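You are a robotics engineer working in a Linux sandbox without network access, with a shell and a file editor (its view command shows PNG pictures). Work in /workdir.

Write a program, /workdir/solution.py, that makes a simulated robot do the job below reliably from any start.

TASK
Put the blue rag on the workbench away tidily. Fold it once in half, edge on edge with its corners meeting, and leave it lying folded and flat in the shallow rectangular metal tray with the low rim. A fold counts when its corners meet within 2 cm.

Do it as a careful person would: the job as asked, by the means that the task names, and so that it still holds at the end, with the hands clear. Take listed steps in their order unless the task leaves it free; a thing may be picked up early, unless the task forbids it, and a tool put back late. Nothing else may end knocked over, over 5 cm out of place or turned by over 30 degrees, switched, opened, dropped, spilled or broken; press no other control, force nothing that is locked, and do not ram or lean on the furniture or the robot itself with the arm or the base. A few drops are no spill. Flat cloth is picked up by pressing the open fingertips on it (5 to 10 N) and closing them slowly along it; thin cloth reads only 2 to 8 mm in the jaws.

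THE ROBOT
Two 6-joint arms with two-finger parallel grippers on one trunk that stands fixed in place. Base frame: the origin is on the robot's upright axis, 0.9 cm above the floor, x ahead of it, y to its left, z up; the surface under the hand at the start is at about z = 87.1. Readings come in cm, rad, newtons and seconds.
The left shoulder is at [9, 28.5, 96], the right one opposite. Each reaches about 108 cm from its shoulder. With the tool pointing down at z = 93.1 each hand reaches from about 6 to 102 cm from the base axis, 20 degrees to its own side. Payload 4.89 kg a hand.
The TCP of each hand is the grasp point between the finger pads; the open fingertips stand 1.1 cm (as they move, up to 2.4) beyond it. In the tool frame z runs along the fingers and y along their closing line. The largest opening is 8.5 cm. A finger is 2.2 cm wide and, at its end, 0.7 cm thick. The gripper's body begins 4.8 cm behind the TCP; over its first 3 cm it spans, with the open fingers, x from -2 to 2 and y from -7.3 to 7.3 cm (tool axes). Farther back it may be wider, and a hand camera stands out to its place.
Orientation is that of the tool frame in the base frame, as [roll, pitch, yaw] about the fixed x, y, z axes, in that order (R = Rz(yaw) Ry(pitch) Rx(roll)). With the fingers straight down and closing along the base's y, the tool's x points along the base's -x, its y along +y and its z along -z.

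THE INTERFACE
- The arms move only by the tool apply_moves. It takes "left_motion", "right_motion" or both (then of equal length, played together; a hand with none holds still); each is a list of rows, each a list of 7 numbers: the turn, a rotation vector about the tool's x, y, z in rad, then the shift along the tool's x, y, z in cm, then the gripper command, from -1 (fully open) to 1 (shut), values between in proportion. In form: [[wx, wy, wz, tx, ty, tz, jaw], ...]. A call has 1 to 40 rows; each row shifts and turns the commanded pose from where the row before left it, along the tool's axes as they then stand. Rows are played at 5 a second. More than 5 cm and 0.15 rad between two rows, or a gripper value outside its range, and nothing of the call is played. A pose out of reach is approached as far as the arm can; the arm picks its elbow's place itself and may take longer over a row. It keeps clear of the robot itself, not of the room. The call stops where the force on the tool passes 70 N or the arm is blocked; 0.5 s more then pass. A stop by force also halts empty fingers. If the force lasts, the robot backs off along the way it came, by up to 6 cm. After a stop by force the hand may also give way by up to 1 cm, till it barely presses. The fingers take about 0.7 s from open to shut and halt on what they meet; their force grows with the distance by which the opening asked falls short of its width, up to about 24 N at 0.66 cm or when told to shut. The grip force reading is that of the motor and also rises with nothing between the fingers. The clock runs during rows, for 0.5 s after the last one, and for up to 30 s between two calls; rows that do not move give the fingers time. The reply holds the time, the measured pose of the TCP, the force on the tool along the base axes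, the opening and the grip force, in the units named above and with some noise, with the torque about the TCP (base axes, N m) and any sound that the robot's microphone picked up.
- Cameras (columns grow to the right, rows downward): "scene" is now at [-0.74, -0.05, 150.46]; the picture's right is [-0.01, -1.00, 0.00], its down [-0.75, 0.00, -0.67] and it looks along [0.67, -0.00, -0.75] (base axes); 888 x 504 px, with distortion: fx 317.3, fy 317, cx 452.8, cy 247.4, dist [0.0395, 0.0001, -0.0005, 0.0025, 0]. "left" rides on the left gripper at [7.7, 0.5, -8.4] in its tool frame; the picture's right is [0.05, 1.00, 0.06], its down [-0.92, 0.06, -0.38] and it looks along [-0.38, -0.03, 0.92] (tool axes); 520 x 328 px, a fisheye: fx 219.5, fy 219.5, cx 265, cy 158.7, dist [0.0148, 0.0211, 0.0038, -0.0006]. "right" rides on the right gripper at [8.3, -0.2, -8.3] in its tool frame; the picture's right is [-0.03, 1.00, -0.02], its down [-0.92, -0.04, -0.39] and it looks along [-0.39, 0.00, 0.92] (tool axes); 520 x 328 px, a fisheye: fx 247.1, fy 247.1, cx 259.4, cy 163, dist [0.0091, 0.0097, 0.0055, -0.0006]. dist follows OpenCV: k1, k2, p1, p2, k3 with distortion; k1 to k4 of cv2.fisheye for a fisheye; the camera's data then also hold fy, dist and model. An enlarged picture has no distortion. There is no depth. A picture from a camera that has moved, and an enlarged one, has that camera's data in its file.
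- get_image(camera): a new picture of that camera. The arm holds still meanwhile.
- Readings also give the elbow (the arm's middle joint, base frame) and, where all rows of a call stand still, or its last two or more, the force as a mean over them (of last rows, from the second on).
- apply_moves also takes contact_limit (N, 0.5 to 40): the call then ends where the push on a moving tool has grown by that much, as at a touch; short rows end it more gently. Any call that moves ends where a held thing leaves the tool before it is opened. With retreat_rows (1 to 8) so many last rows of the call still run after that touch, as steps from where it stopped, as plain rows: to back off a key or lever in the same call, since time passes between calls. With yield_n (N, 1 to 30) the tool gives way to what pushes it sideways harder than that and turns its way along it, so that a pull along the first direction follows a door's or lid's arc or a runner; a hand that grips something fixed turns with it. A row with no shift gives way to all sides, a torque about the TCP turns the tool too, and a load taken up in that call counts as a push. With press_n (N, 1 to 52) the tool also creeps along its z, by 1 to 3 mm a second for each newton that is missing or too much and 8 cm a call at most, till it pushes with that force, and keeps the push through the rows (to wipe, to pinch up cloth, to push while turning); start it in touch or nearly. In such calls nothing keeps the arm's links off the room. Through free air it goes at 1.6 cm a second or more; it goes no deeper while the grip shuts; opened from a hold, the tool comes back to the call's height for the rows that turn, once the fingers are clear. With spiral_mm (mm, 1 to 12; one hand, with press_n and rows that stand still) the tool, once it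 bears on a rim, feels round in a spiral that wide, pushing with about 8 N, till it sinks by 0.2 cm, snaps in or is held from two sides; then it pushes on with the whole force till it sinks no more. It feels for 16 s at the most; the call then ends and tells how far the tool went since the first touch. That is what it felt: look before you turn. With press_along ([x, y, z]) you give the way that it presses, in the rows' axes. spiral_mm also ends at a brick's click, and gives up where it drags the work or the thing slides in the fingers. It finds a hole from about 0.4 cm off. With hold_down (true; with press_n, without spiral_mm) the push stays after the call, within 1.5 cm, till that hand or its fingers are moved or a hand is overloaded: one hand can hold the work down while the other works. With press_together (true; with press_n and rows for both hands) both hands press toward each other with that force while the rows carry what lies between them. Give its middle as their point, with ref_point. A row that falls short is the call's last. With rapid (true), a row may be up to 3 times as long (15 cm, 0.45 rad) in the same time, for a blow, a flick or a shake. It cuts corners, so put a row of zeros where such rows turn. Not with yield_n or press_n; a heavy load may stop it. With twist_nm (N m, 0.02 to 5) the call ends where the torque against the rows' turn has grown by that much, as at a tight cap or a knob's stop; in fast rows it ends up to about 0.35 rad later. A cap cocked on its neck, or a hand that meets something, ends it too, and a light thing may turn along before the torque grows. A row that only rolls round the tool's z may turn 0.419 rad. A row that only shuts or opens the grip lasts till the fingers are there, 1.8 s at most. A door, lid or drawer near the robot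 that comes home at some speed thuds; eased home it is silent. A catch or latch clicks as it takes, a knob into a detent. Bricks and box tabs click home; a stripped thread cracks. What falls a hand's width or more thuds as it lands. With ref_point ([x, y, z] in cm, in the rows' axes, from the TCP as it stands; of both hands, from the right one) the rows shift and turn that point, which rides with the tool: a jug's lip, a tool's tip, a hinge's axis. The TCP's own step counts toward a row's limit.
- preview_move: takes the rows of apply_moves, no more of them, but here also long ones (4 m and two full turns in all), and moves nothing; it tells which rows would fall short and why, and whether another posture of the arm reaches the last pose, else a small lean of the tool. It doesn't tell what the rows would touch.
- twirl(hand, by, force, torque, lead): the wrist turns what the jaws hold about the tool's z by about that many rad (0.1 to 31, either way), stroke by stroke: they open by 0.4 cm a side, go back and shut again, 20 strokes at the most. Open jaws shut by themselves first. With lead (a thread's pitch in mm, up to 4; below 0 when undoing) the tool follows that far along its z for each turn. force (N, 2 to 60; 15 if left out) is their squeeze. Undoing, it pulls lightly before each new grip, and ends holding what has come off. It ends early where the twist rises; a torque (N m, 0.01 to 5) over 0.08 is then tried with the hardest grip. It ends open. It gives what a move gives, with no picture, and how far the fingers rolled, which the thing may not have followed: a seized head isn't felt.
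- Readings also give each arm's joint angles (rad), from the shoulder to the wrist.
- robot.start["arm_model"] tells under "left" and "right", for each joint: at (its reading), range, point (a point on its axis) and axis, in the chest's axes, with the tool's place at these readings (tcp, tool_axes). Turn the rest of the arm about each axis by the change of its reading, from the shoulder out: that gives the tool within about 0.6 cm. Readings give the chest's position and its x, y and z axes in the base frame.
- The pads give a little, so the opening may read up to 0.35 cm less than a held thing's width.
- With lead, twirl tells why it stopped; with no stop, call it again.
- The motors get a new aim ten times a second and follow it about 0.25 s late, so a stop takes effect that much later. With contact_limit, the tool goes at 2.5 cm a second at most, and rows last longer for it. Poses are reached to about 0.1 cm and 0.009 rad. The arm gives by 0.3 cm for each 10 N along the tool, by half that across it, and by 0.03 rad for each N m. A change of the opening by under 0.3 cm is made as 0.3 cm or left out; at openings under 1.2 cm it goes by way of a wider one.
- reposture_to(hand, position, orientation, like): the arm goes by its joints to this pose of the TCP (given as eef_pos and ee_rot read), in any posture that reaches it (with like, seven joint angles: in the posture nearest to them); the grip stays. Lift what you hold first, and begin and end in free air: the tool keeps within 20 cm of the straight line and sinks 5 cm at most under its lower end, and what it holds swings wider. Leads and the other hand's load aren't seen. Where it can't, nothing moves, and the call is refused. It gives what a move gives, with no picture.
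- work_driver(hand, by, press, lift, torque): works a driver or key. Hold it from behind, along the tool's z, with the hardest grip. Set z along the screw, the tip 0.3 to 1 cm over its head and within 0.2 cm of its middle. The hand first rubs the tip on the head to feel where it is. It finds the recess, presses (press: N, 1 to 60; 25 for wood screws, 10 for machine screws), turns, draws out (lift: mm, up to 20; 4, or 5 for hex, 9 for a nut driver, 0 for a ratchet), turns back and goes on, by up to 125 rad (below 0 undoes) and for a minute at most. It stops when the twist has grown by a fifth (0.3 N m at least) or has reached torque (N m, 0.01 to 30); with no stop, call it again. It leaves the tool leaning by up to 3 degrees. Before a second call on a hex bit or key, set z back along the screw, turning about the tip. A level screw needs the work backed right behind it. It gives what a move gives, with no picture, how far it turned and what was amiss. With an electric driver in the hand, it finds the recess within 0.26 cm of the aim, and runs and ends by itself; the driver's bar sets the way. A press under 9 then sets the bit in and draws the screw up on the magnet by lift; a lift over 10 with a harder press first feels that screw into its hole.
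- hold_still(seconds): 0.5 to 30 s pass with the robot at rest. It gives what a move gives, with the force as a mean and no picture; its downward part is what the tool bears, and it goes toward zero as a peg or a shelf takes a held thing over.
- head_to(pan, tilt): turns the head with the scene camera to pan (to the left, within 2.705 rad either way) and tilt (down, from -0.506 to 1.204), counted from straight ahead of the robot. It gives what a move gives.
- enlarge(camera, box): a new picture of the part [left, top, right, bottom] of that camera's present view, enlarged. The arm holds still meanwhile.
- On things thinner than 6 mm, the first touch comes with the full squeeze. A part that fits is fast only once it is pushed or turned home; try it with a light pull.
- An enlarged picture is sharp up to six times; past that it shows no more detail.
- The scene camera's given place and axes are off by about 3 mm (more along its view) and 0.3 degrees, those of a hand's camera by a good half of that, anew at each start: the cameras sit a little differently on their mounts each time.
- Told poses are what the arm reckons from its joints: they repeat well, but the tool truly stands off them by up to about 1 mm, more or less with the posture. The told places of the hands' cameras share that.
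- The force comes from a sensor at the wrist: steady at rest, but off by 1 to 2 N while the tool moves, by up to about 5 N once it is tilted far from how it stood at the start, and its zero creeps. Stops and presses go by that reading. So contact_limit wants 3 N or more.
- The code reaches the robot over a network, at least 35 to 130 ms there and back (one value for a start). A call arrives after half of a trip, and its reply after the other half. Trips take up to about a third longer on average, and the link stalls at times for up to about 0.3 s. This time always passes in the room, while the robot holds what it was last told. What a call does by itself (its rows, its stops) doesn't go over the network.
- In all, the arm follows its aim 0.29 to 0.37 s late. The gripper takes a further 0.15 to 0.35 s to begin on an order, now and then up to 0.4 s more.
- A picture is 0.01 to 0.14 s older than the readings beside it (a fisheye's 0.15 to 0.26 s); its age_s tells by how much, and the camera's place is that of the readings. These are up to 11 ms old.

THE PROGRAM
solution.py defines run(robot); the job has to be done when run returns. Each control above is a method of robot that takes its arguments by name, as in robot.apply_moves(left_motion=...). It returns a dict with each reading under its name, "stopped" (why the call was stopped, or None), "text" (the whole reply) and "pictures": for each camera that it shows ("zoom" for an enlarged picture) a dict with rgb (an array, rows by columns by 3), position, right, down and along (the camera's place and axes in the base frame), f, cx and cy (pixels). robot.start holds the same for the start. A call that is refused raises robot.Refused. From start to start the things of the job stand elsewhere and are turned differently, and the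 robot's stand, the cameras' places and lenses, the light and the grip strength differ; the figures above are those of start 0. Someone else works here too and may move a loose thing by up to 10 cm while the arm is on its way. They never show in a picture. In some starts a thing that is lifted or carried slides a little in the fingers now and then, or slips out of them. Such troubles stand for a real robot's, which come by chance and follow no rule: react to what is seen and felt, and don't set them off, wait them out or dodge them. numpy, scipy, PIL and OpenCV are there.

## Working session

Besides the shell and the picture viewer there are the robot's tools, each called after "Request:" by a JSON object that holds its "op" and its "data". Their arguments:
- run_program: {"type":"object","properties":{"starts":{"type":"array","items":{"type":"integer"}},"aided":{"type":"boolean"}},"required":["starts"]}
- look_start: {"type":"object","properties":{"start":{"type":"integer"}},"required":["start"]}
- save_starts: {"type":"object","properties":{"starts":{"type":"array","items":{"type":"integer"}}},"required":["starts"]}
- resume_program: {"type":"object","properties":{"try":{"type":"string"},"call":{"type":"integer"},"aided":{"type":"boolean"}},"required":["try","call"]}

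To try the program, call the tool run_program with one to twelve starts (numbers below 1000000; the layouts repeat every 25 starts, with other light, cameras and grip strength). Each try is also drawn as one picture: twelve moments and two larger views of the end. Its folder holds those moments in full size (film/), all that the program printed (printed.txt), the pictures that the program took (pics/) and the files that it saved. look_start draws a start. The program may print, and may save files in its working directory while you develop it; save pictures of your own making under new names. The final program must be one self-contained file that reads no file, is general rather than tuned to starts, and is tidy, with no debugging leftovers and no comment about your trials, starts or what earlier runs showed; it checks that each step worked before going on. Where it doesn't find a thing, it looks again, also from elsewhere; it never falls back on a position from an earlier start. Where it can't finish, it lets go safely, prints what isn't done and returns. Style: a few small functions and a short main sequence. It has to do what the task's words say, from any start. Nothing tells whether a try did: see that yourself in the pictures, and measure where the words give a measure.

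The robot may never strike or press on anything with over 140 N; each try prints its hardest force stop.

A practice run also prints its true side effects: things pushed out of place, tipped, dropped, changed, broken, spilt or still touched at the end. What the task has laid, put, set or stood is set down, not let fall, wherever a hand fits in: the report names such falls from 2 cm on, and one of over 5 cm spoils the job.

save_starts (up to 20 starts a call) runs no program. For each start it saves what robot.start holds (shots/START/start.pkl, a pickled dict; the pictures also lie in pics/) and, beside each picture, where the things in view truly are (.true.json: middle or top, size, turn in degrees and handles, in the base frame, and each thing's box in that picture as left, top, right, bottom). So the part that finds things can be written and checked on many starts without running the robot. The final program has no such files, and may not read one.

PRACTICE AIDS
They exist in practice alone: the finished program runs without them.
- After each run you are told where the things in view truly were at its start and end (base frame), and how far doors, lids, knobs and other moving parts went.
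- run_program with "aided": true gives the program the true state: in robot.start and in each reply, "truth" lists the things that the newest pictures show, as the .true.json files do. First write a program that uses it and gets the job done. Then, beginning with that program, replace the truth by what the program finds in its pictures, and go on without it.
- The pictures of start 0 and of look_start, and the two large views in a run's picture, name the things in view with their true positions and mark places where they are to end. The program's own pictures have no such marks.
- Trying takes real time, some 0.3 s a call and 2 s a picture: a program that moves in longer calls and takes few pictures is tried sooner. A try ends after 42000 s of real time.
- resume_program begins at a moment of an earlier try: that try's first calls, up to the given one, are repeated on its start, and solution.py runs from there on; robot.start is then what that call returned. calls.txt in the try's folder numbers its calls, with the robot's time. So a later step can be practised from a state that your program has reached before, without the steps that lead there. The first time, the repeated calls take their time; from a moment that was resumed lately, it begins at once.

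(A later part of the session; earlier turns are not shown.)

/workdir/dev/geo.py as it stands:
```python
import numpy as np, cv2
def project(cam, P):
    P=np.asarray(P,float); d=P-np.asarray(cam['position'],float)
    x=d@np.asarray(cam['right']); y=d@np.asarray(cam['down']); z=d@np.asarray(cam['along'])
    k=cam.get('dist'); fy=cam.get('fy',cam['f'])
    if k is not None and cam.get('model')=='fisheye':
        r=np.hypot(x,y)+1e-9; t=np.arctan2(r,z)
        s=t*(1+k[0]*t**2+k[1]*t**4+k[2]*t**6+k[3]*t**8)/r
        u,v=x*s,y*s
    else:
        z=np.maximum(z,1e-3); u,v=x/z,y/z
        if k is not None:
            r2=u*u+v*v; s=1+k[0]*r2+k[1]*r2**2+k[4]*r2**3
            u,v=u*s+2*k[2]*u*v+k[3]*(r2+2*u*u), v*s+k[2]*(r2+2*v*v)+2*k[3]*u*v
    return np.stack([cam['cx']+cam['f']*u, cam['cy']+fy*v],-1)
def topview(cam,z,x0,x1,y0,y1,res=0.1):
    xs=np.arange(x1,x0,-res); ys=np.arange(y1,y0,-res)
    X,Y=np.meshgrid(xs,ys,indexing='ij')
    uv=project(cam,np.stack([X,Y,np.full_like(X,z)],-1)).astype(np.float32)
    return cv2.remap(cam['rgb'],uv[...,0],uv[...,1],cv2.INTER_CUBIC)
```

View /workdir/dev/m3.png

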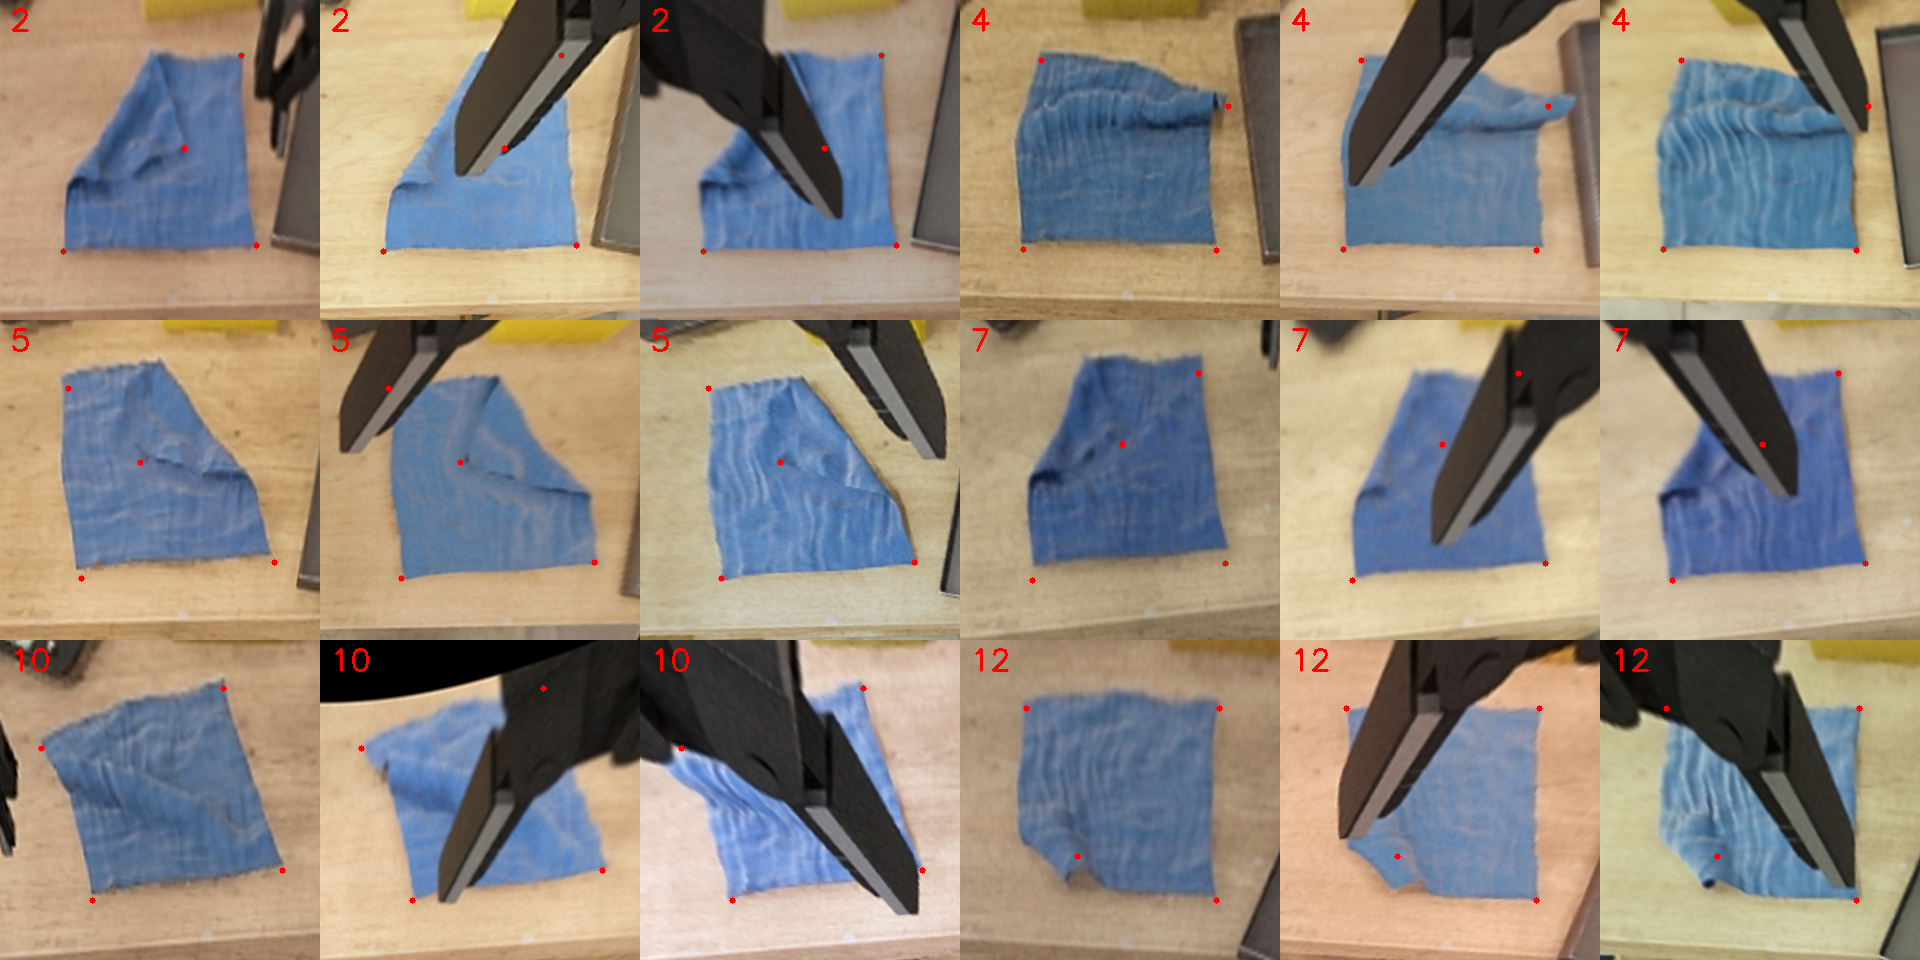

